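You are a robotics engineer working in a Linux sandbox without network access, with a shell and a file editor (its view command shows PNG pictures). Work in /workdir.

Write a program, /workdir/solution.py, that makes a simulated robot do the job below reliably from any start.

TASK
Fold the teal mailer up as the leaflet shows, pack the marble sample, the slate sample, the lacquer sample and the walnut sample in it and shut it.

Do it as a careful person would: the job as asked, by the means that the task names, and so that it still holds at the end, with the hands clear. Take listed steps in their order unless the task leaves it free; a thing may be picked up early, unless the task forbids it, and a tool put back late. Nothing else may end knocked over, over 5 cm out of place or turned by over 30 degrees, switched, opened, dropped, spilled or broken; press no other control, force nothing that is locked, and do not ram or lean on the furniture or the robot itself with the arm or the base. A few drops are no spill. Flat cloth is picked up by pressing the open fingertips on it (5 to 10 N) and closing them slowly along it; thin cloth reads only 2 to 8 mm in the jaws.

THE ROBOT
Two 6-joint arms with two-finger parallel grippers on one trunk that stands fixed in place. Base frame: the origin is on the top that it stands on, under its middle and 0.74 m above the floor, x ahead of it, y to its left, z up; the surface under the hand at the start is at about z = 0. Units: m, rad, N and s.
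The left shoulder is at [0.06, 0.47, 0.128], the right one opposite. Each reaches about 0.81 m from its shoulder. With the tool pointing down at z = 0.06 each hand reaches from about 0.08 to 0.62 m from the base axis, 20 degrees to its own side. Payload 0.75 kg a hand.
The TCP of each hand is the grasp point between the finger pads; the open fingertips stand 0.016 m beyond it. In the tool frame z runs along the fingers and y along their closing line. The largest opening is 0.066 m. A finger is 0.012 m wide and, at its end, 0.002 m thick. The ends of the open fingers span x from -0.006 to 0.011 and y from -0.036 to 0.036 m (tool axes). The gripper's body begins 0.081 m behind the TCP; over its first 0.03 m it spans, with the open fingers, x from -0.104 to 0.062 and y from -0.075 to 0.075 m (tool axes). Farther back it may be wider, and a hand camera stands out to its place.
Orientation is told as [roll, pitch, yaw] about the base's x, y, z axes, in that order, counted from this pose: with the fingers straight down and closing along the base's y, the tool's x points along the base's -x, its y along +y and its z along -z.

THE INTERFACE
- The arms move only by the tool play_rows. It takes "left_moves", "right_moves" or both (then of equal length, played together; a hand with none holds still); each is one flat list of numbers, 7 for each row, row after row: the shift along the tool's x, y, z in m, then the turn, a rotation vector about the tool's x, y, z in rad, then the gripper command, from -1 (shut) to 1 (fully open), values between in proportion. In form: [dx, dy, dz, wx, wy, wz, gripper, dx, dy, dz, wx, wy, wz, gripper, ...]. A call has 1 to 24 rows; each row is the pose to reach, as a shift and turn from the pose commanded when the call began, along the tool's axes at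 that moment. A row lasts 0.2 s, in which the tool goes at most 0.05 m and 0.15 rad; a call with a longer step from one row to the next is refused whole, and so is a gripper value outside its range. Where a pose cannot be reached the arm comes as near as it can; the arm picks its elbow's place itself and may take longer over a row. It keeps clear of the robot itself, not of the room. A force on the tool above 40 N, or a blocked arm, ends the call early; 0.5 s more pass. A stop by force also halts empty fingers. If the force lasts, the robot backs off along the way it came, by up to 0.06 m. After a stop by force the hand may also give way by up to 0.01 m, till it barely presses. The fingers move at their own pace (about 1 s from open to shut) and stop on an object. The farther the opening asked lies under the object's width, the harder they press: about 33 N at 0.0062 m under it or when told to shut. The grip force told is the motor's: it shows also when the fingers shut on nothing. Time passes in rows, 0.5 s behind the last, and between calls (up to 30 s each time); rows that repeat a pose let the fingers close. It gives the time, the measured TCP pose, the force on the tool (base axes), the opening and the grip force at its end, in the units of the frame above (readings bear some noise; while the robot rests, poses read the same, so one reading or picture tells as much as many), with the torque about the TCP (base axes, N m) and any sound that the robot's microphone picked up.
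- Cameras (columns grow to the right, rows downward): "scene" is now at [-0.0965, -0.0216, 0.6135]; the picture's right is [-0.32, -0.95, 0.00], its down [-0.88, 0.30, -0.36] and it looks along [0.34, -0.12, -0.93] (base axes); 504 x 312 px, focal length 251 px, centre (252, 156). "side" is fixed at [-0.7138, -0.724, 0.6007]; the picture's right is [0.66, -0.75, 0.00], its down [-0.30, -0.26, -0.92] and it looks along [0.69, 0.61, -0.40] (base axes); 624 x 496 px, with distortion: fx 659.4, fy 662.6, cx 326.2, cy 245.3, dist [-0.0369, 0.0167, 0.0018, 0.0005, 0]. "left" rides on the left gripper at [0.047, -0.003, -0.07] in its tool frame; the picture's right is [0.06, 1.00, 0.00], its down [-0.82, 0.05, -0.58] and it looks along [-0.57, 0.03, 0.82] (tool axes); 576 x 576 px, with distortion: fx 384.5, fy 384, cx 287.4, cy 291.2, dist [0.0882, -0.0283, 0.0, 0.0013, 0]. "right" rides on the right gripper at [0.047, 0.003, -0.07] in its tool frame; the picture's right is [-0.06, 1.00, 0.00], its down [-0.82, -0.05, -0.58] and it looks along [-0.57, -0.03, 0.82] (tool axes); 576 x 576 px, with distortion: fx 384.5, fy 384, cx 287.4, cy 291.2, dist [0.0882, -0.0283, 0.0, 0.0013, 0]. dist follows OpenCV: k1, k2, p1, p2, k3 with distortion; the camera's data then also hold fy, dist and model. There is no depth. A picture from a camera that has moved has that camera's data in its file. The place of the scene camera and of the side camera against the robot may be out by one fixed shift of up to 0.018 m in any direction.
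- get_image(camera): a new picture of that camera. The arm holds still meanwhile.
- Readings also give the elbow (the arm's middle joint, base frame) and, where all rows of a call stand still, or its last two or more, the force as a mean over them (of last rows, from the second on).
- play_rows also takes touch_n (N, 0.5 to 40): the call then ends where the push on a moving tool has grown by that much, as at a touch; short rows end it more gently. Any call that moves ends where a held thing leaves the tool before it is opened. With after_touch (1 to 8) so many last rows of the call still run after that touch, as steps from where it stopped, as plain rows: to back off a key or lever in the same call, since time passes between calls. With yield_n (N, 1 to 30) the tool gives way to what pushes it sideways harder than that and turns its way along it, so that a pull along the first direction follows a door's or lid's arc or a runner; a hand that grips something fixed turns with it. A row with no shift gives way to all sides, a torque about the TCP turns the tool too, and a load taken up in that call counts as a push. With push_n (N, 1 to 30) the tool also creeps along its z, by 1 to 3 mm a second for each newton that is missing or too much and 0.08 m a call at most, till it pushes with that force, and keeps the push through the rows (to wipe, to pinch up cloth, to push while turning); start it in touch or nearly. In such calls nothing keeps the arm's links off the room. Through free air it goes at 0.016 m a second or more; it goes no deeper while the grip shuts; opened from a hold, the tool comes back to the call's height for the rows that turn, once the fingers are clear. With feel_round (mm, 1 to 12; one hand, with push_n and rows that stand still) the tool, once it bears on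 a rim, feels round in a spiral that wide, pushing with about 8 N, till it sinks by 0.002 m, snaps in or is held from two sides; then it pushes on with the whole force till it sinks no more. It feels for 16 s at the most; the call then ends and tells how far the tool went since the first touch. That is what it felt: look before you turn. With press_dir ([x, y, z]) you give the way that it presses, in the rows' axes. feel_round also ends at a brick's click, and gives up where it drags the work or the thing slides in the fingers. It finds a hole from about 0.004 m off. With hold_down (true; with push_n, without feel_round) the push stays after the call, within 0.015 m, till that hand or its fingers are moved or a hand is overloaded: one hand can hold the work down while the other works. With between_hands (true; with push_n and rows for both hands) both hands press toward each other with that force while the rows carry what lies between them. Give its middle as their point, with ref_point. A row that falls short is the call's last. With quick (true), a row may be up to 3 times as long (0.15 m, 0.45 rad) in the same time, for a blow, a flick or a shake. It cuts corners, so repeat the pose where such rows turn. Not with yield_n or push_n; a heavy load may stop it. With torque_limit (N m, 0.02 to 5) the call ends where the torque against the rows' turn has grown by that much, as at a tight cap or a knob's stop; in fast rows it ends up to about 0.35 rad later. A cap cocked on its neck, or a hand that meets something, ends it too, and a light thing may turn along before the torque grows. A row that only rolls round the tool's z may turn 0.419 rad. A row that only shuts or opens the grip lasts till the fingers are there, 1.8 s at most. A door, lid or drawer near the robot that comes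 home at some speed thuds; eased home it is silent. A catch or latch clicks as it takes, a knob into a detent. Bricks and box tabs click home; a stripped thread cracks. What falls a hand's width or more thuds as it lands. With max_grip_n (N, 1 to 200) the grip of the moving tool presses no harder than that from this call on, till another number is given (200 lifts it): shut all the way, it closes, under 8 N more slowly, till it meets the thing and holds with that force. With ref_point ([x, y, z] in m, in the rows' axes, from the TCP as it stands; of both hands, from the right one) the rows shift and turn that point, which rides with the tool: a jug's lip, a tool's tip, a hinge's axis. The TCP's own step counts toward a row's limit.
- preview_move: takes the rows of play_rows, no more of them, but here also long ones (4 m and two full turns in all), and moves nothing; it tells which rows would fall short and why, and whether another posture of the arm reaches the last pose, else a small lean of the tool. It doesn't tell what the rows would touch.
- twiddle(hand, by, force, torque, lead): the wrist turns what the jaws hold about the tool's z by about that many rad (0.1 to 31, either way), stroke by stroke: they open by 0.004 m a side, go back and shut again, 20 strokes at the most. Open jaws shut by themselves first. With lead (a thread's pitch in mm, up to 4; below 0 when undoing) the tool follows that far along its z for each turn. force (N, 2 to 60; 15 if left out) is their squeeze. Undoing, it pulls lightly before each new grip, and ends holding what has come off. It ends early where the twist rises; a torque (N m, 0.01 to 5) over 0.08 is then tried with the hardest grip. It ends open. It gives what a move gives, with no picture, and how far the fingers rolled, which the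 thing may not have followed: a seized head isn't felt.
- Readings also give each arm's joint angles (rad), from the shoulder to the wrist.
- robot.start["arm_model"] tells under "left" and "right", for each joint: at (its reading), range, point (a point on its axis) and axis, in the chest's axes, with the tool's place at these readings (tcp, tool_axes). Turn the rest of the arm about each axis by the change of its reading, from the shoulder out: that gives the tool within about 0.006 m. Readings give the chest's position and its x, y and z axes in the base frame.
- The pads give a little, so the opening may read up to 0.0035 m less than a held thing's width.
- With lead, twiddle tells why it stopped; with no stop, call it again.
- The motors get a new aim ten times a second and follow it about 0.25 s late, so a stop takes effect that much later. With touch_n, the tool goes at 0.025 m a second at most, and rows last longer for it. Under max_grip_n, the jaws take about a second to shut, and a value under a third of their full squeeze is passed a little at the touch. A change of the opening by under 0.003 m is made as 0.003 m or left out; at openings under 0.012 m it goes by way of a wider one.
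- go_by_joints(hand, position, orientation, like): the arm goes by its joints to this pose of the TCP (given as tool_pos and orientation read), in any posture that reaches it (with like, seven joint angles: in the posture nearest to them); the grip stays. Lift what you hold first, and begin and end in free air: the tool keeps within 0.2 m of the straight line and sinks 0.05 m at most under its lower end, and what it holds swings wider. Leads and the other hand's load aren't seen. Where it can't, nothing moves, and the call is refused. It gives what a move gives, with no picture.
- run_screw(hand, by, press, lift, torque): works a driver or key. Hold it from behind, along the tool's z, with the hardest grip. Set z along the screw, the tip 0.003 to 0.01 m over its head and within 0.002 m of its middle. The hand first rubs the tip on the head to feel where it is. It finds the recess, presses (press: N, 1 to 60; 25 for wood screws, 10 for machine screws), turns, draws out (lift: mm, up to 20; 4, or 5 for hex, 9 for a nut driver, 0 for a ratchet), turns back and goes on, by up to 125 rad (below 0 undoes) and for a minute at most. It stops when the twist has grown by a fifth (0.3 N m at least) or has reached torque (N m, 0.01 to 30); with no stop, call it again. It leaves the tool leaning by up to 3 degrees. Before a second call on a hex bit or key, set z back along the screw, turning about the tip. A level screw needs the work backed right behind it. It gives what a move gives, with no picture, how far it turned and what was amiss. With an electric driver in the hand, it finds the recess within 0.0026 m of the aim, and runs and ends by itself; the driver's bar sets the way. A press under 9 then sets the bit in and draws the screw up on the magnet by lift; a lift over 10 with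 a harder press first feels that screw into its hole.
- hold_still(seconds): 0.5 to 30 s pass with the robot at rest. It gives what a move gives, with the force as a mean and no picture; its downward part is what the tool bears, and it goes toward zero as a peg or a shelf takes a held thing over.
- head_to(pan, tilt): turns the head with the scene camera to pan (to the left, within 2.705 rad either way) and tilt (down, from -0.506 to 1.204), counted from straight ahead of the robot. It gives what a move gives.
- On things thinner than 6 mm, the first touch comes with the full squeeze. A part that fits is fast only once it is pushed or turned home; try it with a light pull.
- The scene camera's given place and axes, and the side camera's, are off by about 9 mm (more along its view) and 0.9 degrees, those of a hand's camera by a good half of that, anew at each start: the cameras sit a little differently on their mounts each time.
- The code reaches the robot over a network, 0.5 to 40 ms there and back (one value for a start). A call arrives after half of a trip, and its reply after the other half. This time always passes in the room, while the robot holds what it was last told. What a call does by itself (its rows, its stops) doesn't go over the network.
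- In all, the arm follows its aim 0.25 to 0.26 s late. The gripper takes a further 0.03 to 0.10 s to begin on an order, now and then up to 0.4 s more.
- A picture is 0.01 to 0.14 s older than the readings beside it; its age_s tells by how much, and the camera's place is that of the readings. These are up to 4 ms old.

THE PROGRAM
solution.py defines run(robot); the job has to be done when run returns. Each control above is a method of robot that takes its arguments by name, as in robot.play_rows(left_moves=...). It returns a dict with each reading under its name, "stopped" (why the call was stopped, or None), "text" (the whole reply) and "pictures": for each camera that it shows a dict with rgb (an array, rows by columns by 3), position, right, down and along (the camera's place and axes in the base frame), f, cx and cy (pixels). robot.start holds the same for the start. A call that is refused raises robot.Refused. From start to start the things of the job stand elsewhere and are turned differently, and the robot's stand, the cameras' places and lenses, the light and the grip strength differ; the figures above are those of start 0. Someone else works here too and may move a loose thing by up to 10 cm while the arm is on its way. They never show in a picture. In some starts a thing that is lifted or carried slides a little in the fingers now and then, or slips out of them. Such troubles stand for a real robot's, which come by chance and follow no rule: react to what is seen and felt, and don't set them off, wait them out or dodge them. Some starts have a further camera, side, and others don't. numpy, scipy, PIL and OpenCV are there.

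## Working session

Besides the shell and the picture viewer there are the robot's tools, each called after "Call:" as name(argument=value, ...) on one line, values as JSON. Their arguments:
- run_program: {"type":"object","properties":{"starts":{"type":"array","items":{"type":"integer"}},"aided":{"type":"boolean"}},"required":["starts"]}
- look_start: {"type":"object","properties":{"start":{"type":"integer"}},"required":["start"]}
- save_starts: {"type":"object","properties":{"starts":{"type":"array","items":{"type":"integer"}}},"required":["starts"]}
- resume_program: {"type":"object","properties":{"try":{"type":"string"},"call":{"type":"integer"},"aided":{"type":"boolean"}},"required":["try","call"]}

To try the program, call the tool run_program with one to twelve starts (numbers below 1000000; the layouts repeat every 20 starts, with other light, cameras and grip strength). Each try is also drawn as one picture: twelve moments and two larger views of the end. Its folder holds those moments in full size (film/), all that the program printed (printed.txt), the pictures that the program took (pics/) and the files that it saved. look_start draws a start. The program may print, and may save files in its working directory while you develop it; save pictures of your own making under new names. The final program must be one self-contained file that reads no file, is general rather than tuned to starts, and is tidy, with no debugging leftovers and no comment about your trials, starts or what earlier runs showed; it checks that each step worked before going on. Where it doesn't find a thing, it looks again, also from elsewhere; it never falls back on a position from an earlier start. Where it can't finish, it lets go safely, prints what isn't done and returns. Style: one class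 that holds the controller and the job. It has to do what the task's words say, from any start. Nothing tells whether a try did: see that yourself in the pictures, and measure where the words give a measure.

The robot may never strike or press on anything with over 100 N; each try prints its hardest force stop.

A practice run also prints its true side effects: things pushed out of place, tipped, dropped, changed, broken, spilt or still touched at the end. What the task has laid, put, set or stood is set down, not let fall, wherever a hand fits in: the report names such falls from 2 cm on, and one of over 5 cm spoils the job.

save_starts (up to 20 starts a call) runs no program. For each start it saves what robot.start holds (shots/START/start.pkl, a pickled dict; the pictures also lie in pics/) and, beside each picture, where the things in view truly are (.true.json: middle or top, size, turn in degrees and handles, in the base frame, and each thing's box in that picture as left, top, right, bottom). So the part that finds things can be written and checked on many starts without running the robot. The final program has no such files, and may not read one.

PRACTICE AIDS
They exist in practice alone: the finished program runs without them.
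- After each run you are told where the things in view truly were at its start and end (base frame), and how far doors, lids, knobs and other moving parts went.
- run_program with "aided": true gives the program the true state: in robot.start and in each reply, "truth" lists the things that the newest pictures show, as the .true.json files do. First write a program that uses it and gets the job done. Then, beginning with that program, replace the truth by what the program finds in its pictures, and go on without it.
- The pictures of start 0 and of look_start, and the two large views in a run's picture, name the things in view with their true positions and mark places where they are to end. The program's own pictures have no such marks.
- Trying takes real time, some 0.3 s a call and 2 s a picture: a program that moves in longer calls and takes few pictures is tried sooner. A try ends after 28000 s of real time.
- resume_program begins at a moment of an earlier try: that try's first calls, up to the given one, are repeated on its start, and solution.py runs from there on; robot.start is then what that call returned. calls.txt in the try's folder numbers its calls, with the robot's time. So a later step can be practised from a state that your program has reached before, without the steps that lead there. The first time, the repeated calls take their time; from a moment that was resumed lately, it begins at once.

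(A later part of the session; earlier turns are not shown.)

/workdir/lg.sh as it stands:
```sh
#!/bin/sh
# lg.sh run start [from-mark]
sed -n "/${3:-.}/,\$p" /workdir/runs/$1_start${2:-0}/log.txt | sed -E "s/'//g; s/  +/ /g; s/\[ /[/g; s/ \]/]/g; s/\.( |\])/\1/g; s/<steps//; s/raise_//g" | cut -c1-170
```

Call:
run_program(starts=[200,201,202,203,204,205,206,207,209,218], aided=true)

```text
start 200: the program ran to its end; ended at 1230 s after 921 calls; force stops 2, the hardest at 40 N; side effects: none; picture: runs/086_start200/film.png
truly, at the start (base frame, m): teal mailer middle [0.125, 0.146, 0.002], turned -92.0 degrees; marble sample middle [0.141, -0.23, 0.014], turned 179.0 degrees; teal mailer inside top [0.129, 0.146, 0.003], turned -92.0 degrees; slate sample middle [0.056, -0.318, 0.014], turned 179.0 degrees; lacquer sample middle [0.063, -0.225, 0.014], turned 173.0 degrees; walnut sample middle [0.134, -0.324, 0.014], turned 173.0 degrees; blue pyjama top middle [0.324, -0.4, 0.029], its own corners (two of the hem, then the upper outer ends) [[0.372, -0.42, 0.002], [0.306, -0.414, 0.001], [0.238, -0.42, 0.001], [0.389, -0.362, 0.001]], the middle of its top edge [0.269, -0.385, 0.022], 20% lying open; fingertip towel middle [0.454, 0.679, 0.019], its own corners [[0.475, 0.755, 0.003], [0.546, 0.674, 0.003], [0.334, 0.617, 0.003], [0.465, 0.736, 0.029]], 33% lying open; teal mailer left lid wing middle [0.315, 0.249, 0.002], turned to 0.0 degrees (shut 90.0, open 0.0); fingertip towel middle [0.28, 0.71, 0.023], its own corners [[0.336, 0.695, 0.003], [0.292, 0.608, 0.003], [0.227, 0.621, 0.003], [0.358, 0.745, 0.003]], 27% lying open; teal mailer left back ear middle [0.222, 0.265, 0.002], turned to 0.0 degrees (shut 90.0, open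 0.0); teal mailer left inner wall middle [0.133, 0.345, 0.002], turned to 0.0 degrees (shut 90.0, open 0.0); teal mailer left wall top middle [0.132, 0.311, 0.002], turned to 0.0 degrees (shut 90.0, open 0.0); sample board middle [0.098, -0.274, 0.005], turned 176.0 degrees; teal mailer left outer wall middle [0.13, 0.276, 0.002], turned to 0.0 degrees (shut 90.0, open 0.0); teal mailer tuck flap middle [0.397, 0.135, 0.002], turned to -0.0 degrees (shut 90.0, open 0.0)
truly, at the end (base frame, m): teal mailer middle [0.239, 0.074, 0.002], turned -89.0 degrees; marble sample middle [0.269, 0.109, 0.011], turned -1.0 degrees; teal mailer inside top [0.243, 0.074, 0.003], turned -89.0 degrees; slate sample middle [0.27, 0.037, 0.011], turned -88.0 degrees; lacquer sample middle [0.221, 0.107, 0.011], turned 1.0 degrees; walnut sample middle [0.221, 0.039, 0.019], turned -88.0 degrees; blue pyjama top middle [0.324, -0.4, 0.029], its own corners (two of the hem, then the upper outer ends) [[0.372, -0.42, 0.002], [0.306, -0.414, 0.001], [0.238, -0.42, 0.001], [0.389, -0.362, 0.001]], the middle of its top edge [0.269, -0.385, 0.022], 20% lying open; teal mailer left wall top middle [0.238, 0.169, 0.065], turned to 80.4 degrees (shut 90.0, open 0.0); teal mailer left back ear middle [0.271, 0.17, 0.031], turned to 89.6 degrees (shut 90.0, open 0.0); teal mailer left outer wall middle [0.238, 0.172, 0.033], turned to 89.6 degrees (shut 90.0, open 0.0); teal mailer left inner wall middle [0.238, 0.165, 0.035], turned to 98.9 degrees (shut 90.0, open 0.0); teal mailer left lid wing middle [0.238, 0.161, 0.039], turned to 89.1 degrees (shut 90.0, open 0.0); fingertip towel middle [0.28, 0.71, 0.023], its own corners [[0.336, 0.695, 0.003], [0.292, 0.608, 0.003], [0.227, 0.621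, 0.003], [0.358, 0.745, 0.003]], 27% lying open; sample board middle [0.098, -0.273, 0.005], turned 176.0 degrees; teal mailer left front ear middle [0.203, 0.168, 0.032], turned to 89.5 degrees (shut 90.0, open 0.0); fingertip towel middle [0.454, 0.679, 0.019], its own corners [[0.475, 0.755, 0.003], [0.546, 0.674, 0.003], [0.334, 0.617, 0.003], [0.465, 0.736, 0.029]], 33% lying open
truly, parts that move: teal mailer left lid wing turns from 90 (shut) to 0 (open) degrees: 0 at the start, 0 to 153.7 on the way, 89.1 at the end; teal mailer left back ear turns from 90 (shut) to 0 (open) degrees: 0 at the start, -16.6 to 150.8 on the way, 89.6 at the end; teal mailer left inner wall turns from 90 (shut) to 0 (open) degrees: 0 at the start, -0.1 to 121.9 on the way, 98.9 at the end; teal mailer left wall top turns from 90 (shut) to 0 (open) degrees: 0 at the start, -0.5 to 98.5 on the way, 80.4 at the end; teal mailer left outer wall turns from 90 (shut) to 0 (open) degrees: 0 at the start, -0.1 to 90.5 on the way, 89.6 at the end; teal mailer tuck flap turns from 90 (shut) to 0 (open) degrees: -0 at the start, -1.3 to 118.9 on the way, 88.6 at the end; teal mailer right back ear turns from 90 (shut) to 0 (open) degrees: 0 at the start, -36.4 to 157.2 on the way, 89.6 at the end; teal mailer right outer wall turns from 90 (shut) to 0 (open) degrees: 0 at the start, -0.2 to 91 on the way, 89.7 at the end

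start 201: the program ran to its end; ended at 1135 s after 829 calls; force stops 2, the hardest at 40 N; side effects: none; picture: runs/086_start201/film.png
truly, at the start (base frame, m): teal mailer middle [0.065, 0.177, 0.002], turned -85.0 degrees; marble sample middle [0.039, -0.116, 0.014], turned -92.0 degrees; teal mailer inside top [0.069, 0.177, 0.003], turned -85.0 degrees; slate sample middle [0.126, -0.202, 0.014], turned -92.0 degrees; lacquer sample middle [0.033, -0.194, 0.014], turned -98.0 degrees; walnut sample middle [0.133, -0.124, 0.014], turned -98.0 degrees; teal mailer right lid wing middle [0.258, 0.081, 0.002], turned to 0.0 degrees (shut 90.0, open 0.0); teal mailer tuck flap middle [0.336, 0.198, 0.002], turned to -0.0 degrees (shut 90.0, open 0.0); teal mailer lid middle [0.249, 0.191, 0.002], turned to -0.0 degrees (shut 90.0, open 0.0); mailer leaflet middle [0.532, 0.238, 0.133], turned -100.0 degrees; teal mailer right back ear middle [0.166, 0.062, 0.002], turned to 0.0 degrees (shut 90.0, open 0.0); teal mailer back wall middle [0.158, 0.184, 0.002], turned to -0.0 degrees (shut 90.0, open 0.0); teal mailer left lid wing middle [0.241, 0.302, 0.002], turned to 0.0 degrees (shut 90.0, open 0.0); blue pyjama top middle [0.324, -0.4, 0.029], its own corners (two of the hem, then the upper outer ends) [[0.372, -0.42, 0.002], [0.306, -0.414, 0.001], [0.238, -0.42, 0.001], [0.389, -0.362, 0.001]], the middle of its top edge [0.269, -0.385, 0.022], 20% lying open; teal mailer right outer wall middle [0.075, 0.047, 0.002], turned to 0.0 degrees (shut 90.0, open 0.0); teal mailer right wall top middle [0.078, 0.012, 0.002], turned to 0.0 degrees (shut 90.0, open 0.0)
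truly, at the end (base frame, m): teal mailer middle [0.241, 0.06, 0.002], turned -90.0 degrees; marble sample middle [0.28, 0.099, 0.011], turned -180.0 degrees; teal mailer inside top [0.245, 0.06, 0.003], turned -90.0 degrees; slate sample middle [0.275, 0.022, 0.011], turned 179.0 degrees; lacquer sample middle [0.221, 0.093, 0.011], turned -179.0 degrees; walnut sample middle [0.218, 0.021, 0.011], turned 1.0 degrees; blue pyjama top middle [0.324, -0.4, 0.029], its own corners (two of the hem, then the upper outer ends) [[0.372, -0.42, 0.002], [0.306, -0.414, 0.001], [0.238, -0.42, 0.001], [0.389, -0.362, 0.001]], the middle of its top edge [0.269, -0.385, 0.022], 20% lying open; mailer leaflet middle [0.532, 0.238, 0.133], turned -100.0 degrees; teal mailer left wall top middle [0.24, 0.155, 0.065], turned to 80.6 degrees (shut 90.0, open 0.0); fingertip towel middle [0.28, 0.71, 0.023], its own corners [[0.336, 0.695, 0.003], [0.292, 0.608, 0.003], [0.227, 0.621, 0.003], [0.358, 0.745, 0.003]], 27% lying open; teal mailer left back ear middle [0.273, 0.155, 0.031], turned to 89.6 degrees (shut 90.0, open 0.0); fingertip towel middle [0.454, 0.679, 0.019], its own corners [[0.475, 0.755, 0.003], [0.546, 0.674, 0.003], [0.334, 0.617, 0.003], [0.465, 0.736, 0.029]], 33% lying open; teal mailer left outer wall middle [0.24, 0.158, 0.033], turned to 89.6 degrees (shut 90.0, open 0.0); teal mailer left inner wall middle [0.24, 0.151, 0.035], turned to 98.6 degrees (shut 90.0, open 0.0); teal mailer left lid wing middle [0.24, 0.147, 0.039], turned to 89.1 degrees (shut 90.0, open 0.0); teal mailer left front ear middle [0.206, 0.154, 0.032], turned to 89.5 degrees (shut 90.0, open 0.0)
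truly, parts that move: teal mailer right lid wing turns from 90 (shut) to 0 (open) degrees: 0 at the start, 0 to 156 on the way, 89.1 at the end; teal mailer tuck flap turns from 90 (shut) to 0 (open) degrees: -0 at the start, -1 to 122.5 on the way, 88.4 at the end; teal mailer lid turns from 90 (shut) to 0 (open) degrees: -0 at the start, -5.4 to 91.2 on the way, 91.1 at the end; teal mailer right back ear turns from 90 (shut) to 0 (open) degrees: 0 at the start, -33.4 to 145 on the way, 89.6 at the end; teal mailer back wall turns from 90 (shut) to 0 (open) degrees: -0 at the start, -0 to 148.8 on the way, 91.1 at the end; teal mailer left lid wing turns from 90 (shut) to 0 (open) degrees: 0 at the start, 0 to 155.4 on the way, 89.1 at the end; teal mailer right outer wall turns from 90 (shut) to 0 (open) degrees: 0 at the start, -0.1 to 91.2 on the way, 89.7 at the end; teal mailer right wall top turns from 90 (shut) to 0 (open) degrees: 0 at the start, 0 to 88.3 on the way, 79.3 at the end

start 202: the program ran to its end; ended at 1186 s after 870 calls; force stops 1, the hardest at 40 N; side effects: none; picture: runs/086_start202/film.png
truly, at the start (base frame, m): teal mailer middle [0.103, 0.174, 0.002], turned -103.0 degrees; marble sample middle [0.26, -0.118, 0.014], turned -173.0 degrees; teal mailer inside top [0.107, 0.173, 0.003], turned -103.0 degrees; slate sample middle [0.188, -0.216, 0.014], turned -173.0 degrees; lacquer sample middle [0.182, -0.123, 0.014], turned -179.0 degrees; walnut sample middle [0.266, -0.211, 0.014], turned -179.0 degrees; teal mailer tuck flap middle [0.367, 0.111, 0.002], turned to -0.0 degrees (shut 90.0, open 0.0); teal mailer lid middle [0.282, 0.131, 0.002], turned to -0.0 degrees (shut 90.0, open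 0.0); teal mailer right lid wing middle [0.257, 0.024, 0.002], turned to 0.0 degrees (shut 90.0, open 0.0); mailer leaflet middle [0.534, 0.164, 0.133], turned -83.0 degrees; teal mailer left lid wing middle [0.309, 0.239, 0.002], turned to 0.0 degrees (shut 90.0, open 0.0); teal mailer back wall middle [0.193, 0.153, 0.002], turned to -0.0 degrees (shut 90.0, open 0.0); sample board middle [0.224, -0.167, 0.005], turned -176.0 degrees; blue pyjama top middle [0.324, -0.4, 0.029], its own corners (two of the hem, then the upper outer ends) [[0.372, -0.42, 0.002], [0.306, -0.414, 0.001], [0.238, -0.42, 0.001], [0.389, -0.362, 0.001]], the middle of its top edge [0.269, -0.385, 0.022], 20% lying open; teal mailer right back ear middle [0.163, 0.034, 0.002], turned to 0.0 degrees (shut 90.0, open 0.0); teal mailer left back ear middle [0.22, 0.272, 0.002], turned to 0.0 degrees (shut 90.0, open 0.0)
truly, at the end (base frame, m): teal mailer middle [0.239, 0.067, 0.002], turned -91.0 degrees; marble sample middle [0.273, 0.106, 0.011], turned 179.0 degrees; teal mailer inside top [0.243, 0.067, 0.003], turned -91.0 degrees; slate sample middle [0.276, 0.032, 0.011], turned 179.0 degrees; lacquer sample middle [0.226, 0.099, 0.011], turned -93.0 degrees; walnut sample middle [0.219, 0.033, 0.011], turned -1.0 degrees; blue pyjama top middle [0.324, -0.4, 0.029], its own corners (two of the hem, then the upper outer ends) [[0.372, -0.42, 0.002], [0.306, -0.414, 0.001], [0.238, -0.42, 0.001], [0.389, -0.362, 0.001]], the middle of its top edge [0.269, -0.385, 0.022], 20% lying open; teal mailer left wall top middle [0.24, 0.163, 0.065], turned to 76.0 degrees (shut 90.0, open 0.0); teal mailer left back ear middle [0.274, 0.162, 0.031], turned to 89.6 degrees (shut 90.0,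 open 0.0); teal mailer left outer wall middle [0.24, 0.166, 0.033], turned to 89.7 degrees (shut 90.0, open 0.0); teal mailer left inner wall middle [0.24, 0.159, 0.035], turned to 103.1 degrees (shut 90.0, open 0.0); teal mailer left lid wing middle [0.24, 0.155, 0.039], turned to 89.1 degrees (shut 90.0, open 0.0); fingertip towel middle [0.28, 0.71, 0.023], its own corners [[0.336, 0.695, 0.003], [0.292, 0.608, 0.003], [0.227, 0.621, 0.003], [0.358, 0.745, 0.003]], 27% lying open; teal mailer left front ear middle [0.206, 0.163, 0.032], turned to 89.6 degrees (shut 90.0, open 0.0); fingertip towel middle [0.454, 0.679, 0.019], its own corners [[0.475, 0.755, 0.003], [0.546, 0.674, 0.003], [0.334, 0.617, 0.003], [0.465, 0.736, 0.029]], 33% lying open; sample board middle [0.224, -0.166, 0.005], turned -176.0 degrees
truly, parts that move: teal mailer tuck flap turns from 90 (shut) to 0 (open) degrees: -0 at the start, -0.9 to 120 on the way, 88.5 at the end; teal mailer lid turns from 90 (shut) to 0 (open) degrees: -0 at the start, -5 to 91.2 on the way, 91.1 at the end; teal mailer right lid wing turns from 90 (shut) to 0 (open) degrees: 0 at the start, 0 to 155.2 on the way, 89.1 at the end; teal mailer left lid wing turns from 90 (shut) to 0 (open) degrees: 0 at the start, 0 to 155.6 on the way, 89.1 at the end; teal mailer back wall turns from 90 (shut) to 0 (open) degrees: -0 at the start, -0 to 148.8 on the way, 91 at the end; teal mailer right back ear turns from 90 (shut) to 0 (open) degrees: 0 at the start, -33.5 to 154.8 on the way, 89.6 at the end; teal mailer left back ear turns from 90 (shut) to 0 (open) degrees: 0 at the start, -14.4 to 153.6 on the way, 89.6 at the end; teal mailer right outer wall turns from 90 (shut) to 0 (open) degrees: 0 at the start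, -0.1 to 91.2 on the way, 89.6 at the end

start 203: the program ran to its end; ended at 1115 s after 807 calls; force stops 0; side effects: sample marble was dropped, not set down; marble sample was let fall 14 cm into its place; picture: runs/086_start203/film.png
truly, at the start (base frame, m): teal mailer middle [0.121, 0.161, 0.002], turned -106.0 degrees; marble sample middle [0.151, -0.229, 0.014], turned 0.0 degrees; teal mailer inside top [0.124, 0.16, 0.003], turned -106.0 degrees; slate sample middle [0.233, -0.138, 0.014], turned 0.0 degrees; lacquer sample middle [0.229, -0.232, 0.014], turned -6.0 degrees; walnut sample middle [0.155, -0.135, 0.014], turned -6.0 degrees; teal mailer tuck flap middle [0.382, 0.086, 0.002], turned to -0.0 degrees (shut 90.0, open 0.0); mailer leaflet middle [0.522, 0.028, 0.133], turned -106.0 degrees; teal mailer lid middle [0.298, 0.11, 0.002], turned to -0.0 degrees (shut 90.0, open 0.0); teal mailer right lid wing middle [0.268, 0.004, 0.002], turned to 0.0 degrees (shut 90.0, open 0.0); teal mailer left lid wing middle [0.329, 0.216, 0.002], turned to 0.0 degrees (shut 90.0, open 0.0); teal mailer back wall middle [0.21, 0.135, 0.002], turned to -0.0 degrees (shut 90.0, open 0.0); teal mailer right back ear middle [0.175, 0.018, 0.002], turned to 0.0 degrees (shut 90.0, open 0.0); blue pyjama top middle [0.324, -0.4, 0.029], its own corners (two of the hem, then the upper outer ends) [[0.372, -0.42, 0.002], [0.306, -0.414, 0.001], [0.238, -0.42, 0.001], [0.389, -0.362, 0.001]], the middle of its top edge [0.269, -0.385, 0.022], 20% lying open; sample board middle [0.192, -0.183, 0.005], turned -3.0 degrees; teal mailer left back ear middle [0.242, 0.253, 0.002], turned to 0.0 degrees (shut 90.0, open 0.0)
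truly, at the end (base frame, m): teal mailer middle [0.234, 0.063, 0.002], turned -90.0 degrees; marble sample middle [0.227, 0.025, 0.011], turned 178.0 degrees; teal mailer inside top [0.238, 0.063, 0.003], turned -90.0 degrees; slate sample middle [0.27, 0.101, 0.011], turned -1.0 degrees; lacquer sample middle [0.271, 0.027, 0.011], turned -1.0 degrees; walnut sample middle [0.214, 0.098, 0.011], turned 2.0 degrees; blue pyjama top middle [0.324, -0.4, 0.029], its own corners (two of the hem, then the upper outer ends) [[0.372, -0.42, 0.002], [0.306, -0.414, 0.001], [0.238, -0.42, 0.001], [0.389, -0.362, 0.001]], the middle of its top edge [0.269, -0.385, 0.022], 20% lying open; teal mailer left wall top middle [0.234, 0.158, 0.065], turned to 80.2 degrees (shut 90.0, open 0.0); teal mailer left back ear middle [0.268, 0.158, 0.031], turned to 89.6 degrees (shut 90.0, open 0.0); teal mailer left outer wall middle [0.234, 0.162, 0.033], turned to 89.6 degrees (shut 90.0, open 0.0); fingertip towel middle [0.28, 0.71, 0.023], its own corners [[0.336, 0.695, 0.003], [0.292, 0.608, 0.003], [0.227, 0.621, 0.003], [0.358, 0.745, 0.003]], 27% lying open; teal mailer left inner wall middle [0.234, 0.155, 0.035], turned to 99.0 degrees (shut 90.0, open 0.0); teal mailer left lid wing middle [0.234, 0.151, 0.039], turned to 89.1 degrees (shut 90.0, open 0.0); fingertip towel middle [0.454, 0.679, 0.019], its own corners [[0.475, 0.755, 0.003], [0.546, 0.674, 0.003], [0.334, 0.617, 0.003], [0.465, 0.736, 0.029]], 33% lying open; teal mailer left front ear middle [0.2, 0.158, 0.032], turned to 89.5 degrees (shut 90.0, open 0.0); sample board middle [0.192, -0.183, 0.005], turned -3.0 degrees
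truly, parts that move: teal mailer tuck flap turns from 90 (shut) to 0 (open) degrees: -0 at the start, -1.3 to 124.3 on the way, 88.5 at the end; teal mailer lid turns from 90 (shut) to 0 (open) degrees: -0 at the start, -4.8 to 91.1 on the way, 91.1 at the end; teal mailer right lid wing turns from 90 (shut) to 0 (open) degrees: 0 at the start, 0 to 156.7 on the way, 89.1 at the end; teal mailer left lid wing turns from 90 (shut) to 0 (open) degrees: 0 at the start, 0 to 155.3 on the way, 89.1 at the end; teal mailer back wall turns from 90 (shut) to 0 (open) degrees: -0 at the start, -0 to 148.5 on the way, 91.1 at the end; teal mailer right back ear turns from 90 (shut) to 0 (open) degrees: 0 at the start, -32.6 to 154.1 on the way, 89.6 at the end; teal mailer left back ear turns from 90 (shut) to 0 (open) degrees: 0 at the start, -13.6 to 155.4 on the way, 89.6 at the end; teal mailer right outer wall turns from 90 (shut) to 0 (open) degrees: 0 at the start, -0.1 to 90.9 on the way, 89.6 at the end

start 204: the program ran to its end; ended at 1171 s after 824 calls; force stops 0; side effects: sample walnut was dropped, not set down; walnut sample was let fall 9 cm into its place; picture: runs/086_start204/film.png
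truly, at the start (base frame, m): teal mailer middle [0.047, 0.176, 0.002], turned -113.0 degrees; marble sample middle [0.229, -0.119, 0.014], turned 174.0 degrees; teal mailer inside top [0.051, 0.175, 0.003], turned -113.0 degrees; slate sample middle [0.137, -0.2, 0.014], turned 174.0 degrees; lacquer sample middle [0.151, -0.107, 0.014], turned 168.0 degrees; walnut sample middle [0.214, -0.212, 0.014], turned 168.0 degrees; mailer leaflet middle [0.471, 0.101, 0.133], turned -85.0 degrees; teal mailer tuck flap middle [0.299, 0.072, 0.002], turned to -0.0 degrees (shut 90.0, open 0.0); teal mailer lid middle [0.218, 0.106, 0.002], turned to -0.0 degrees (shut 90.0, open 0.0); teal mailer left lid wing middle [0.261, 0.207, 0.002], turned to 0.0 degrees (shut 90.0, open 0.0); teal mailer right lid wing middle [0.176, 0.003, 0.002], turned to 0.0 degrees (shut 90.0, open 0.0); sample board middle [0.183, -0.16, 0.005], turned 171.0 degrees; teal mailer back wall middle [0.133, 0.141, 0.002], turned to -0.0 degrees (shut 90.0, open 0.0); teal mailer left back ear middle [0.179, 0.254, 0.002], turned to 0.0 degrees (shut 90.0, open 0.0); blue pyjama top middle [0.274, -0.4, 0.029], its own corners (two of the hem, then the upper outer ends) [[0.322, -0.42, 0.002], [0.256, -0.414, 0.001], [0.188, -0.42, 0.001], [0.339, -0.362, 0.001]], the middle of its top edge [0.219, -0.385, 0.022], 20% lying open; teal mailer right back ear middle [0.085, 0.028, 0.002], turned to 0.0 degrees (shut 90.0, open 0.0)
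truly, at the end (base frame, m): teal mailer middle [0.24, 0.073, 0.002], turned -90.0 degrees; marble sample middle [0.277, 0.111, 0.011], turned 0.0 degrees; teal mailer inside top [0.244, 0.073, 0.003], turned -90.0 degrees; slate sample middle [0.278, 0.039, 0.011], turned 180.0 degrees; lacquer sample middle [0.225, 0.106, 0.011], turned -91.0 degrees; walnut sample middle [0.224, 0.022, 0.011], turned -76.0 degrees; blue pyjama top middle [0.274, -0.4, 0.029], its own corners (two of the hem, then the upper outer ends) [[0.322, -0.42, 0.002], [0.256, -0.414, 0.001], [0.188, -0.42, 0.001], [0.339, -0.362, 0.001]], the middle of its top edge [0.219, -0.385, 0.022], 20% lying open; teal mailer left wall top middle [0.24, 0.168, 0.065], turned to 80.4 degrees (shut 90.0, open 0.0); fingertip towel middle [0.404, 0.679, 0.019], its own corners [[0.425, 0.755, 0.003], [0.496, 0.674, 0.003], [0.284, 0.617, 0.003], [0.414, 0.736, 0.029]], 33% lying open; teal mailer left back ear middle [0.273, 0.168, 0.031], turned to 89.6 degrees (shut 90.0, open 0.0); teal mailer left outer wall middle [0.24, 0.172, 0.033], turned to 89.6 degrees (shut 90.0, open 0.0); teal mailer left inner wall middle [0.24, 0.165, 0.035], turned to 98.9 degrees (shut 90.0, open 0.0); teal mailer left lid wing middle [0.24, 0.161, 0.039], turned to 89.1 degrees (shut 90.0, open 0.0); fingertip towel middle [0.23, 0.71, 0.023], its own corners [[0.286, 0.695, 0.003], [0.242, 0.608, 0.003], [0.177, 0.621, 0.003], [0.308, 0.745, 0.003]], 27% lying open; teal mailer left front ear middle [0.205, 0.168, 0.032], turned to 89.5 degrees (shut 90.0, open 0.0); sample board middle [0.183, -0.16, 0.005], turned 171.0 degrees
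truly, parts that move: teal mailer tuck flap turns from 90 (shut) to 0 (open) degrees: -0 at the start, -1.5 to 122.9 on the way, 88.1 at the end; teal mailer lid turns from 90 (shut) to 0 (open) degrees: -0 at the start, -7.1 to 91.5 on the way, 91.4 at the end; teal mailer left lid wing turns from 90 (shut) to 0 (open) degrees: 0 at the start, 0 to 155.3 on the way, 89.1 at the end; teal mailer right lid wing turns from 90 (shut) to 0 (open) degrees: 0 at the start, 0 to 156.6 on the way, 89.1 at the end; teal mailer back wall turns from 90 (shut) to 0 (open) degrees: -0 at the start, -0 to 150 on the way, 90.8 at the end; teal mailer left back ear turns from 90 (shut) to 0 (open) degrees: 0 at the start, -17.4 to 153 on the way, 89.6 at the end; teal mailer right back ear turns from 90 (shut) to 0 (open) degrees: 0 at the start, -37 to 157.3 on the way, 89.6 at the end; teal mailer left outer wall turns from 90 (shut) to 0 (open) degrees: 0 at the start, -0.1 to 90.5 on the way, 89.6 at the end

start 205: the program ran to its end; ended at 1197 s after 874 calls; force stops 0; side effects: none; picture: runs/086_start205/film.png
truly, at the start (base frame, m): teal mailer middle [0.035, 0.182, 0.002], turned -72.0 degrees; marble sample middle [0.161, -0.223, 0.014], turned 9.0 degrees; teal mailer inside top [0.039, 0.183, 0.003], turned -72.0 degrees; slate sample middle [0.229, -0.121, 0.014], turned 9.0 degrees; lacquer sample middle [0.239, -0.215, 0.014], turned 3.0 degrees; walnut sample middle [0.151, -0.129, 0.014], turned 3.0 degrees; teal mailer right lid wing middle [0.246, 0.134, 0.002], turned to 0.0 degrees (shut 90.0, open 0.0); mailer leaflet middle [0.544, 0.041, 0.133], turned -90.0 degrees; teal mailer tuck flap middle [0.294, 0.266, 0.002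], turned to -0.0 degrees (shut 90.0, open 0.0); teal mailer right back ear middle [0.16, 0.094, 0.002], turned to 0.0 degrees (shut 90.0, open 0.0); teal mailer lid middle [0.211, 0.239, 0.002], turned to -0.0 degrees (shut 90.0, open 0.0); sample board middle [0.195, -0.172, 0.005], turned 6.0 degrees; teal mailer back wall middle [0.124, 0.21, 0.002], turned to -0.0 degrees (shut 90.0, open 0.0); blue pyjama top middle [0.324, -0.4, 0.029], its own corners (two of the hem, then the upper outer ends) [[0.372, -0.42, 0.002], [0.306, -0.414, 0.001], [0.238, -0.42, 0.001], [0.389, -0.362, 0.001]], the middle of its top edge [0.269, -0.385, 0.022], 20% lying open; teal mailer right wall top middle [0.086, 0.025, 0.002], turned to 0.0 degrees (shut 90.0, open 0.0); teal mailer right outer wall middle [0.076, 0.058, 0.002], turned to 0.0 degrees (shut 90.0, open 0.0)
truly, at the end (base frame, m): teal mailer middle [0.239, 0.072, 0.002], turned -90.0 degrees; marble sample middle [0.273, 0.112, 0.011], turned -1.0 degrees; teal mailer inside top [0.243, 0.072, 0.003], turned -90.0 degrees; slate sample middle [0.277, 0.039, 0.011], turned 2.0 degrees; lacquer sample middle [0.226, 0.104, 0.011], turned 91.0 degrees; walnut sample middle [0.219, 0.034, 0.011], turned -1.0 degrees; blue pyjama top middle [0.324, -0.4, 0.029], its own corners (two of the hem, then the upper outer ends) [[0.372, -0.42, 0.002], [0.306, -0.414, 0.001], [0.238, -0.42, 0.001], [0.389, -0.362, 0.001]], the middle of its top edge [0.269, -0.385, 0.022], 20% lying open; teal mailer left wall top middle [0.238, 0.167, 0.065], turned to 81.2 degrees (shut 90.0, open 0.0); fingertip towel middle [0.28, 0.71, 0.023], its own corners [[0.336, 0.695, 0.003], [0.292, 0.608, 0.003], [0.227, 0.621, 0.003],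 [0.358, 0.745, 0.003]], 27% lying open; teal mailer left back ear middle [0.272, 0.167, 0.031], turned to 89.6 degrees (shut 90.0, open 0.0); teal mailer left outer wall middle [0.238, 0.17, 0.033], turned to 89.6 degrees (shut 90.0, open 0.0); teal mailer left inner wall middle [0.238, 0.163, 0.035], turned to 98.1 degrees (shut 90.0, open 0.0); fingertip towel middle [0.454, 0.679, 0.019], its own corners [[0.475, 0.755, 0.003], [0.546, 0.674, 0.003], [0.334, 0.617, 0.003], [0.465, 0.736, 0.029]], 33% lying open; teal mailer left lid wing middle [0.239, 0.159, 0.039], turned to 89.1 degrees (shut 90.0, open 0.0); teal mailer left front ear middle [0.204, 0.167, 0.032], turned to 89.5 degrees (shut 90.0, open 0.0); sample board middle [0.198, -0.176, 0.005], turned 5.0 degrees
truly, parts that move: teal mailer right lid wing turns from 90 (shut) to 0 (open) degrees: 0 at the start, 0 to 155.7 on the way, 89.1 at the end; teal mailer tuck flap turns from 90 (shut) to 0 (open) degrees: -0 at the start, -1.3 to 124.1 on the way, 88.5 at the end; teal mailer right back ear turns from 90 (shut) to 0 (open) degrees: 0 at the start, -35.7 to 153.4 on the way, 89.6 at the end; teal mailer lid turns from 90 (shut) to 0 (open) degrees: -0 at the start, -6.6 to 91.2 on the way, 91.1 at the end; teal mailer back wall turns from 90 (shut) to 0 (open) degrees: -0 at the start, -0 to 149.7 on the way, 91.1 at the end; teal mailer right wall top turns from 90 (shut) to 0 (open) degrees: 0 at the start, -1 to 98 on the way, 79.3 at the end; teal mailer right outer wall turns from 90 (shut) to 0 (open) degrees: 0 at the start, 0 to 90.6 on the way, 89.7 at the end; teal mailer right front ear turns from 90 (shut) to 0 (open) degrees: -0 at the start, -34.9 to 172 on the way, 89.6 at the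 end

start 206: the program ran to its end; ended at 1662 s after 1269 calls; force stops 1, the hardest at 40 N; side effects: none; picture: runs/086_start206/film.png
truly, at the start (base frame, m): teal mailer middle [0.119, 0.174, 0.002], turned -118.0 degrees; marble sample middle [0.074, -0.129, 0.014], turned -96.0 degrees; teal mailer inside top [0.123, 0.172, 0.003], turned -118.0 degrees; slate sample middle [0.154, -0.221, 0.014], turned -96.0 degrees; lacquer sample middle [0.061, -0.206, 0.014], turned -102.0 degrees; walnut sample middle [0.167, -0.144, 0.014], turned -102.0 degrees; teal mailer tuck flap middle [0.359, 0.046, 0.002], turned to -0.0 degrees (shut 90.0, open 0.0); teal mailer lid middle [0.282, 0.087, 0.002], turned to -0.0 degrees (shut 90.0, open 0.0); blue pyjama top middle [0.324, -0.4, 0.029], its own corners (two of the hem, then the upper outer ends) [[0.372, -0.42, 0.002], [0.306, -0.414, 0.001], [0.238, -0.42, 0.001], [0.389, -0.362, 0.001]], the middle of its top edge [0.269, -0.385, 0.022], 20% lying open; mailer leaflet middle [0.524, 0.154, 0.133], turned -90.0 degrees; teal mailer right lid wing middle [0.231, -0.011, 0.002], turned to 0.0 degrees (shut 90.0, open 0.0); teal mailer left lid wing middle [0.335, 0.184, 0.002], turned to 0.0 degrees (shut 90.0, open 0.0); teal mailer back wall middle [0.202, 0.13, 0.002], turned to -0.0 degrees (shut 90.0, open 0.0); teal mailer right back ear middle [0.143, 0.023, 0.002], turned to 0.0 degrees (shut 90.0, open 0.0); teal mailer left back ear middle [0.258, 0.239, 0.002], turned to 0.0 degrees (shut 90.0, open 0.0); teal mailer right outer wall middle [0.058, 0.059, 0.002], turned to 0.0 degrees (shut 90.0, open 0.0)
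truly, at the end (base frame, m): teal mailer middle [0.237, 0.071, 0.002], turned -90.0 degrees; marble sample middle [0.274, 0.105, 0.011], turned -4.0 degrees; teal mailer inside top [0.241, 0.071, 0.003], turned -90.0 degrees; slate sample middle [0.27, 0.034, 0.011], turned 2.0 degrees; lacquer sample middle [0.218, 0.106, 0.011], turned 179.0 degrees; walnut sample middle [0.217, 0.034, 0.011], turned 0.0 degrees; blue pyjama top middle [0.324, -0.4, 0.029], its own corners (two of the hem, then the upper outer ends) [[0.372, -0.42, 0.002], [0.306, -0.414, 0.001], [0.238, -0.42, 0.001], [0.389, -0.362, 0.001]], the middle of its top edge [0.269, -0.385, 0.022], 20% lying open; teal mailer left wall top middle [0.237, 0.167, 0.065], turned to 79.7 degrees (shut 90.0, open 0.0); fingertip towel middle [0.28, 0.71, 0.023], its own corners [[0.336, 0.695, 0.003], [0.292, 0.608, 0.003], [0.227, 0.621, 0.003], [0.358, 0.745, 0.003]], 27% lying open; teal mailer left back ear middle [0.271, 0.166, 0.031], turned to 89.6 degrees (shut 90.0, open 0.0); teal mailer left outer wall middle [0.237, 0.17, 0.033], turned to 89.6 degrees (shut 90.0, open 0.0); teal mailer left inner wall middle [0.237, 0.163, 0.035], turned to 99.6 degrees (shut 90.0, open 0.0); fingertip towel middle [0.454, 0.679, 0.019], its own corners [[0.475, 0.755, 0.003], [0.546, 0.674, 0.003], [0.334, 0.617, 0.003], [0.465, 0.736, 0.029]], 33% lying open; teal mailer left lid wing middle [0.237, 0.159, 0.039], turned to 89.1 degrees (shut 90.0, open 0.0); teal mailer left front ear middle [0.203, 0.167, 0.032], turned to 89.5 degrees (shut 90.0, open 0.0); mailer leaflet middle [0.524, 0.154, 0.133], turned -90.0 degrees
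truly, parts that move: teal mailer tuck flap turns from 90 (shut) to 0 (open) degrees: -0 at the start, -1.9 to 122 on the way, 88.6 at the end; teal mailer lid turns from 90 (shut) to 0 (open) degrees: -0 at the start, -6.7 to 91.1 on the way, 91 at the end; teal mailer right lid wing turns from 90 (shut) to 0 (open) degrees: 0 at the start, 0 to 154.2 on the way, 89.1 at the end; teal mailer left lid wing turns from 90 (shut) to 0 (open) degrees: 0 at the start, 0 to 155.8 on the way, 89.1 at the end; teal mailer back wall turns from 90 (shut) to 0 (open) degrees: -0 at the start, -0 to 150 on the way, 91.2 at the end; teal mailer right back ear turns from 90 (shut) to 0 (open) degrees: 0 at the start, -35.8 to 155.1 on the way, 89.6 at the end; teal mailer left back ear turns from 90 (shut) to 0 (open) degrees: 0 at the start, -17 to 154.4 on the way, 89.6 at the end; teal mailer right outer wall turns from 90 (shut) to 0 (open) degrees: 0 at the start, -0.1 to 91.1 on the way, 89.6 at the end

start 207: the program ran to its end; ended at 1254 s after 922 calls; force stops 2, the hardest at 42 N; side effects: none; picture: runs/086_start207/film.png
truly, at the start (base frame, m): teal mailer middle [0.047, 0.174, 0.002], turned -107.0 degrees; marble sample middle [0.042, -0.13, 0.014], turned -79.0 degrees; teal mailer inside top [0.05, 0.173, 0.003], turned -107.0 degrees; slate sample middle [0.146, -0.195, 0.014], turned -79.0 degrees; lacquer sample middle [0.053, -0.208, 0.014], turned -85.0 degrees; walnut sample middle [0.135, -0.118, 0.014], turned -85.0 degrees; teal mailer tuck flap middle [0.307, 0.095, 0.002], turned to -0.0 degrees (shut 90.0, open 0.0); teal mailer lid middle [0.223, 0.12, 0.002], turned to -0.0 degrees (shut 90.0, open 0.0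); teal mailer right lid wing middle [0.192, 0.014, 0.002], turned to 0.0 degrees (shut 90.0, open 0.0); teal mailer left lid wing middle [0.256, 0.226, 0.002], turned to 0.0 degrees (shut 90.0, open 0.0); mailer leaflet middle [0.551, 0.221, 0.133], turned -96.0 degrees; blue pyjama top middle [0.324, -0.4, 0.029], its own corners (two of the hem, then the upper outer ends) [[0.372, -0.42, 0.002], [0.306, -0.414, 0.001], [0.238, -0.42, 0.001], [0.389, -0.362, 0.001]], the middle of its top edge [0.269, -0.385, 0.022], 20% lying open; teal mailer back wall middle [0.136, 0.147, 0.002], turned to -0.0 degrees (shut 90.0, open 0.0); sample board middle [0.094, -0.163, 0.005], turned -82.0 degrees; teal mailer right back ear middle [0.099, 0.03, 0.002], turned to 0.0 degrees (shut 90.0, open 0.0); teal mailer left back ear middle [0.17, 0.264, 0.002], turned to 0.0 degrees (shut 90.0, open 0.0)
truly, at the end (base frame, m): teal mailer middle [0.306, 0.051, 0.002], turned -112.0 degrees; marble sample middle [0.346, 0.076, 0.011], turned 160.0 degrees; teal mailer inside top [0.31, 0.05, 0.003], turned -112.0 degrees; slate sample middle [0.325, 0.003, 0.011], turned -21.0 degrees; lacquer sample middle [0.293, 0.095, 0.011], turned -20.0 degrees; walnut sample middle [0.268, 0.02, 0.011], turned 74.0 degrees; blue pyjama top middle [0.324, -0.4, 0.029], its own corners (two of the hem, then the upper outer ends) [[0.372, -0.42, 0.002], [0.306, -0.414, 0.001], [0.238, -0.42, 0.001], [0.389, -0.362, 0.001]], the middle of its top edge [0.269, -0.385, 0.022], 20% lying open; fingertip towel middle [0.28, 0.71, 0.023], its own corners [[0.336, 0.695, 0.003], [0.292, 0.608, 0.003], [0.227, 0.621, 0.003], [0.358, 0.745, 0.003]], 27% lying open; fingertip towel middle [0.454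, 0.679, 0.019], its own corners [[0.475, 0.755, 0.003], [0.546, 0.674, 0.003], [0.334, 0.617, 0.003], [0.464, 0.736, 0.029]], 33% lying open; teal mailer left wall top middle [0.342, 0.139, 0.065], turned to 89.4 degrees (shut 90.0, open 0.0); teal mailer left lid wing middle [0.335, 0.134, 0.073], turned to 88.3 degrees (shut 90.0, open 0.0); teal mailer left front ear middle [0.311, 0.152, 0.031], turned to 89.6 degrees (shut 90.0, open 0.0); mailer leaflet middle [0.551, 0.221, 0.133], turned -96.0 degrees; teal mailer left outer wall middle [0.343, 0.142, 0.033], turned to 89.6 degrees (shut 90.0, open 0.0); teal mailer left inner wall middle [0.341, 0.136, 0.034], turned to 90.0 degrees (shut 90.0, open 0.0); teal mailer left back ear middle [0.373, 0.126, 0.031], turned to 89.6 degrees (shut 90.0, open 0.0)
truly, parts that move: teal mailer tuck flap turns from 90 (shut) to 0 (open) degrees: -0 at the start, -1.3 to 107.3 on the way, 47.9 at the end; teal mailer lid turns from 90 (shut) to 0 (open) degrees: -0 at the start, -6.1 to 87.8 on the way, 60.1 at the end; teal mailer right lid wing turns from 90 (shut) to 0 (open) degrees: 0 at the start, 0 to 151.5 on the way, 88.3 at the end; teal mailer left lid wing turns from 90 (shut) to 0 (open) degrees: 0 at the start, 0 to 154.6 on the way, 88.3 at the end; teal mailer back wall turns from 90 (shut) to 0 (open) degrees: -0 at the start, -0 to 150 on the way, 91.1 at the end; teal mailer right back ear turns from 90 (shut) to 0 (open) degrees: 0 at the start, -36.9 to 154.4 on the way, 89.6 at the end; teal mailer left back ear turns from 90 (shut) to 0 (open) degrees: 0 at the start, -17.4 to 152.4 on the way, 89.6 at the end; teal mailer right outer wall turns from 90 (shut) to 0 (open) degrees: 0 at the start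, -0.1 to 90.9 on the way, 89.6 at the end

start 209: the program ran to its end; ended at 1177 s after 848 calls; force stops 1, the hardest at 40 N; side effects: none; picture: runs/086_start209/film.png
truly, at the start (base frame, m): teal mailer middle [0.109, 0.172, 0.002], turned -79.0 degrees; marble sample middle [0.089, -0.131, 0.014], turned -77.0 degrees; teal mailer inside top [0.112, 0.173, 0.003], turned -79.0 degrees; slate sample middle [0.195, -0.193, 0.014], turned -77.0 degrees; lacquer sample middle [0.102, -0.208, 0.014], turned -83.0 degrees; walnut sample middle [0.182, -0.116, 0.014], turned -83.0 degrees; teal mailer right lid wing middle [0.312, 0.099, 0.002], turned to 0.0 degrees (shut 90.0, open 0.0); teal mailer lid middle [0.29, 0.207, 0.002], turned to -0.0 degrees (shut 90.0, open 0.0); teal mailer tuck flap middle [0.376, 0.224, 0.002], turned to -0.0 degrees (shut 90.0, open 0.0); teal mailer right back ear middle [0.222, 0.069, 0.002], turned to 0.0 degrees (shut 90.0, open 0.0); mailer leaflet middle [0.55, 0.104, 0.133], turned -99.0 degrees; teal mailer back wall middle [0.2, 0.19, 0.002], turned to -0.0 degrees (shut 90.0, open 0.0); teal mailer left lid wing middle [0.269, 0.316, 0.002], turned to 0.0 degrees (shut 90.0, open 0.0); teal mailer right outer wall middle [0.134, 0.044, 0.002], turned to 0.0 degrees (shut 90.0, open 0.0); teal mailer right wall top middle [0.14, 0.01, 0.002], turned to 0.0 degrees (shut 90.0, open 0.0); teal mailer right inner wall middle [0.147, -0.024, 0.002], turned to 0.0 degrees (shut 90.0, open 0.0)
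truly, at the end (base frame, m): teal mailer middle [0.236, 0.073, 0.002], turned -89.0 degrees; marble sample middle [0.267, 0.111, 0.011], turned -179.0 degrees; teal mailer inside top [0.24, 0.073, 0.003], turned -89.0 degrees; slate sample middle [0.275, 0.038, 0.011], turned -178.0 degrees; lacquer sample middle [0.214, 0.107, 0.011], turned 2.0 degrees; walnut sample middle [0.222, 0.033, 0.011], turned -90.0 degrees; blue pyjama top middle [0.324, -0.4, 0.029], its own corners (two of the hem, then the upper outer ends) [[0.372, -0.42, 0.002], [0.306, -0.414, 0.001], [0.238, -0.42, 0.001], [0.389, -0.362, 0.001]], the middle of its top edge [0.269, -0.385, 0.022], 20% lying open; teal mailer left wall top middle [0.234, 0.168, 0.065], turned to 77.9 degrees (shut 90.0, open 0.0); teal mailer left back ear middle [0.268, 0.168, 0.031], turned to 89.6 degrees (shut 90.0, open 0.0); fingertip towel middle [0.28, 0.71, 0.023], its own corners [[0.336, 0.695, 0.003], [0.292, 0.608, 0.003], [0.227, 0.621, 0.003], [0.358, 0.745, 0.003]], 27% lying open; teal mailer left outer wall middle [0.234, 0.171, 0.033], turned to 89.7 degrees (shut 90.0, open 0.0); teal mailer left inner wall middle [0.234, 0.164, 0.035], turned to 101.3 degrees (shut 90.0, open 0.0); teal mailer left lid wing middle [0.235, 0.16, 0.039], turned to 89.1 degrees (shut 90.0, open 0.0); fingertip towel middle [0.454, 0.679, 0.019], its own corners [[0.475, 0.755, 0.003], [0.546, 0.674, 0.003], [0.334, 0.617, 0.003], [0.465, 0.736, 0.029]], 33% lying open; teal mailer left front ear middle [0.2, 0.167, 0.032], turned to 89.6 degrees (shut 90.0, open 0.0); sample board middle [0.145, -0.157, 0.005], turned -80.0 degrees
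truly, parts that move: teal mailer right lid wing turns from 90 (shut) to 0 (open) degrees: 0 at the start, 0 to 156.6 on the way, 89.1 at the end; teal mailer lid turns from 90 (shut) to 0 (open) degrees: -0 at the start, -6.5 to 91 on the way, 91 at the end; teal mailer tuck flap turns from 90 (shut) to 0 (open) degrees: -0 at the start, -1.4 to 121.3 on the way, 88.6 at the end; teal mailer right back ear turns from 90 (shut) to 0 (open) degrees: 0 at the start, -37.1 to 156.6 on the way, 89.6 at the end; teal mailer back wall turns from 90 (shut) to 0 (open) degrees: -0 at the start, -0 to 150 on the way, 91.2 at the end; teal mailer left lid wing turns from 90 (shut) to 0 (open) degrees: 0 at the start, 0 to 155 on the way, 89.1 at the end; teal mailer right outer wall turns from 90 (shut) to 0 (open) degrees: 0 at the start, -0.1 to 91 on the way, 89.6 at the end; teal mailer right wall top turns from 90 (shut) to 0 (open) degrees: 0 at the start, 0 to 98.9 on the way, 87.3 at the end

start 218: the program ran to its end; ended at 1207 s after 864 calls; force stops 1, the hardest at 40 N; side effects: none; picture: runs/086_start218/film.png
truly, at the start (base frame, m): teal mailer middle [0.113, 0.184, 0.002], turned -77.0 degrees; marble sample middle [0.263, -0.21, 0.014], turned 105.0 degrees; teal mailer inside top [0.116, 0.185, 0.003], turned -77.0 degrees; slate sample middle [0.155, -0.153, 0.014], turned 105.0 degrees; lacquer sample middle [0.247, -0.134, 0.014], turned 99.0 degrees; walnut sample middle [0.171, -0.229, 0.014], turned 99.0 degrees; teal mailer right lid wing middle [0.319, 0.12, 0.002], turned to 0.0 degrees (shut 90.0, open 0.0); teal mailer right back ear middle [0.23, 0.086, 0.002], turned to 0.0 degrees (shut 90.0, open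 0.0); teal mailer lid middle [0.292, 0.227, 0.002], turned to -0.0 degrees (shut 90.0, open 0.0); teal mailer tuck flap middle [0.377, 0.247, 0.002], turned to -0.0 degrees (shut 90.0, open 0.0); teal mailer back wall middle [0.203, 0.206, 0.002], turned to -0.0 degrees (shut 90.0, open 0.0); mailer leaflet middle [0.553, 0.212, 0.133], turned -89.0 degrees; teal mailer right outer wall middle [0.143, 0.057, 0.002], turned to 0.0 degrees (shut 90.0, open 0.0); teal mailer right wall top middle [0.151, 0.024, 0.002], turned to 0.0 degrees (shut 90.0, open 0.0); teal mailer right inner wall middle [0.159, -0.01, 0.002], turned to 0.0 degrees (shut 90.0, open 0.0); sample board middle [0.209, -0.182, 0.005], turned 102.0 degrees
truly, at the end (base frame, m): teal mailer middle [0.235, 0.074, 0.002], turned -91.0 degrees; marble sample middle [0.271, 0.109, 0.011], turned 0.0 degrees; teal mailer inside top [0.239, 0.073, 0.003], turned -91.0 degrees; slate sample middle [0.273, 0.039, 0.011], turned 180.0 degrees; lacquer sample middle [0.215, 0.111, 0.011], turned -2.0 degrees; walnut sample middle [0.223, 0.036, 0.011], turned -91.0 degrees; blue pyjama top middle [0.324, -0.4, 0.029], its own corners (two of the hem, then the upper outer ends) [[0.372, -0.42, 0.002], [0.306, -0.414, 0.001], [0.238, -0.42, 0.001], [0.389, -0.362, 0.001]], the middle of its top edge [0.269, -0.385, 0.022], 20% lying open; teal mailer left wall top middle [0.237, 0.169, 0.065], turned to 80.7 degrees (shut 90.0, open 0.0); fingertip towel middle [0.28, 0.71, 0.023], its own corners [[0.336, 0.695, 0.003], [0.292, 0.608, 0.003], [0.227, 0.621, 0.003], [0.358, 0.745, 0.003]], 27% lying open; teal mailer left back ear middle [0.27, 0.168, 0.031], turned to 89.6 degrees (shut 90.0, open 0.0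); teal mailer left outer wall middle [0.237, 0.172, 0.033], turned to 89.6 degrees (shut 90.0, open 0.0); teal mailer left inner wall middle [0.236, 0.165, 0.035], turned to 98.6 degrees (shut 90.0, open 0.0); teal mailer left lid wing middle [0.237, 0.161, 0.039], turned to 89.1 degrees (shut 90.0, open 0.0); fingertip towel middle [0.454, 0.679, 0.019], its own corners [[0.475, 0.755, 0.003], [0.546, 0.674, 0.003], [0.334, 0.617, 0.003], [0.465, 0.736, 0.029]], 33% lying open; teal mailer left front ear middle [0.202, 0.169, 0.032], turned to 89.5 degrees (shut 90.0, open 0.0); sample board middle [0.209, -0.172, 0.005], turned 103.0 degrees
truly, parts that move: teal mailer right lid wing turns from 90 (shut) to 0 (open) degrees: 0 at the start, -0.1 to 156.2 on the way, 89.1 at the end; teal mailer right back ear turns from 90 (shut) to 0 (open) degrees: 0 at the start, -34.2 to 155.9 on the way, 89.6 at the end; teal mailer lid turns from 90 (shut) to 0 (open) degrees: -0 at the start, -5.5 to 91 on the way, 91 at the end; teal mailer tuck flap turns from 90 (shut) to 0 (open) degrees: -0 at the start, -1 to 120.7 on the way, 88.6 at the end; teal mailer back wall turns from 90 (shut) to 0 (open) degrees: -0 at the start, -0 to 149 on the way, 91.2 at the end; teal mailer right outer wall turns from 90 (shut) to 0 (open) degrees: 0 at the start, -0.1 to 91.1 on the way, 89.7 at the end; teal mailer right wall top turns from 90 (shut) to 0 (open) degrees: 0 at the start, -0.9 to 94.1 on the way, 79.6 at the end; teal mailer right inner wall turns from 90 (shut) to 0 (open) degrees: 0 at the start, 0 to 123.1 on the way, 99.6 at the end
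```

```bash
cd /workdir; for s in 200 201 202 203 204 205 206 207 209 218; do echo "== $s"; ./lg.sh 086 $s | grep -E "^Trying|JOLT|DROP|CRASH|Not done|force on the tool|route" | sed 's/the force on the tool passed its limit at//; s/(the readings.*//; s/ err .*//' | cut -c1-130; done
```

```text
== 200
JOLT [46.9 14.2 -297.2]
 !! 101 pry<take_back_ear stopped in row 1 (left hand):  40 N 
 !! 335 roll<roll_side stopped in row 5 (right hand):  40 N 
Trying to fold the right wall: the tabs of the right wall have not clicked.
DROP at [189.9 -80.6 140.1] r tip [-49.2 -151.6 140.1]
Trying to pack the marble sample: the sample has slipped out of the fingers.
== 201
JOLT [-64.7 70.6 -85.2]
 !! 107 pry<take_back_ear stopped in row 1 (left hand):  40 N 
 !! 343 roll<roll_side stopped in row 4 (right hand):  40 N 
DROP at [156.9 -132.9 111.4] r tip [-82 -201.9 111.4]
Trying to pack the slate sample: the sample has slipped out of the fingers.
== 202
JOLT [-81.4 31.2 -165.7]
 !! 357 roll<roll_side stopped in row 4 (right hand):  40 N 
DROP at [186.9 -82.4 107.1] r tip [-49.7 -151.2 107.1]
Trying to pack the lacquer sample: the sample has slipped out of the fingers.
Trying to pack the walnut sample: the sample is not where it was seen.
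== 203
JOLT [-0.7 62.3 -61.8]
DROP at [204.3 -4.9 147.1] r tip [-33.6 -73.1 147.1]
Trying to pack the marble sample: the sample has slipped out of the fingers.
== 204
JOLT [49.7 -42.5 -6]
DROP at [199.1 10.2 106.6] r tip [-38.8 -58.2 106.6]
Trying to pack the walnut sample: the sample has slipped out of the fingers.
== 205
JOLT [69.7 35.3 -242.8]
 route approach<sweep left cost 1.3 ends 28 5
DROP at [207.5 -78.1 113.7] r tip [-32.2 -147.5 113.7]
Trying to pack the lacquer sample: the sample has slipped out of the fingers.
== 206
JOLT [84.2 -24.6 -231.1]
 !! 371 roll<roll_side stopped in row 4 (right hand):  40 N 
Trying to fold the left wall: the left wall springs open again.
Trying to fold the left wall: the left wall springs open again.
Trying to fold the left wall: the left wall springs open again.
Trying to pack the marble sample: the sample is not where it was seen.
Trying to pack the slate sample: the sample is not where it was seen.
Trying to pack the slate sample: the sample is not where it was seen.
Trying to pack the slate sample: the sample is not where it was seen.
DROP at [88.8 -144.9 112.4] r tip [-149.5 -214 112.4]
Trying to pack the lacquer sample: the sample has slipped out of the fingers.
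== 207
JOLT [-14 -75.2 -266.8]
 !! 194 pry<front_wall stopped in row 2 (left hand):  40 N 
DROP at [170.2 -44.9 106.8] r tip [-70.7 -111.1 106.8]
Trying to pack the walnut sample: the sample has slipped out of the fingers.
 !! 833 shut_lid stopped in row 6 (left hand):  42 N 
Trying to shut the lid: the lid does not stay shut.
Trying to shut the lid: the lid does not stay shut.
Trying to shut the lid: the right hand cannot reach that far.
Trying to shut the lid: the right hand cannot reach that far.
Not done: shut the lid.
== 209
JOLT [29.6 -77.8 256.2]
 !! 354 roll<roll_side stopped in row 4 (right hand):  40 N 
DROP at [193 -64.8 130.7] r tip [-45.3 -134.1 130.7]
Trying to pack the walnut sample: the sample has slipped out of the fingers.
== 218
JOLT [-38.5 18.4 -23.7]
 !! 357 roll<roll_side stopped in row 3 (right hand):  40 N 
DROP at [193.8 -87.9 143.2] r tip [-45.3 -154.7 143.2]
Trying to pack the walnut sample: the sample has slipped out of the fingers.
```

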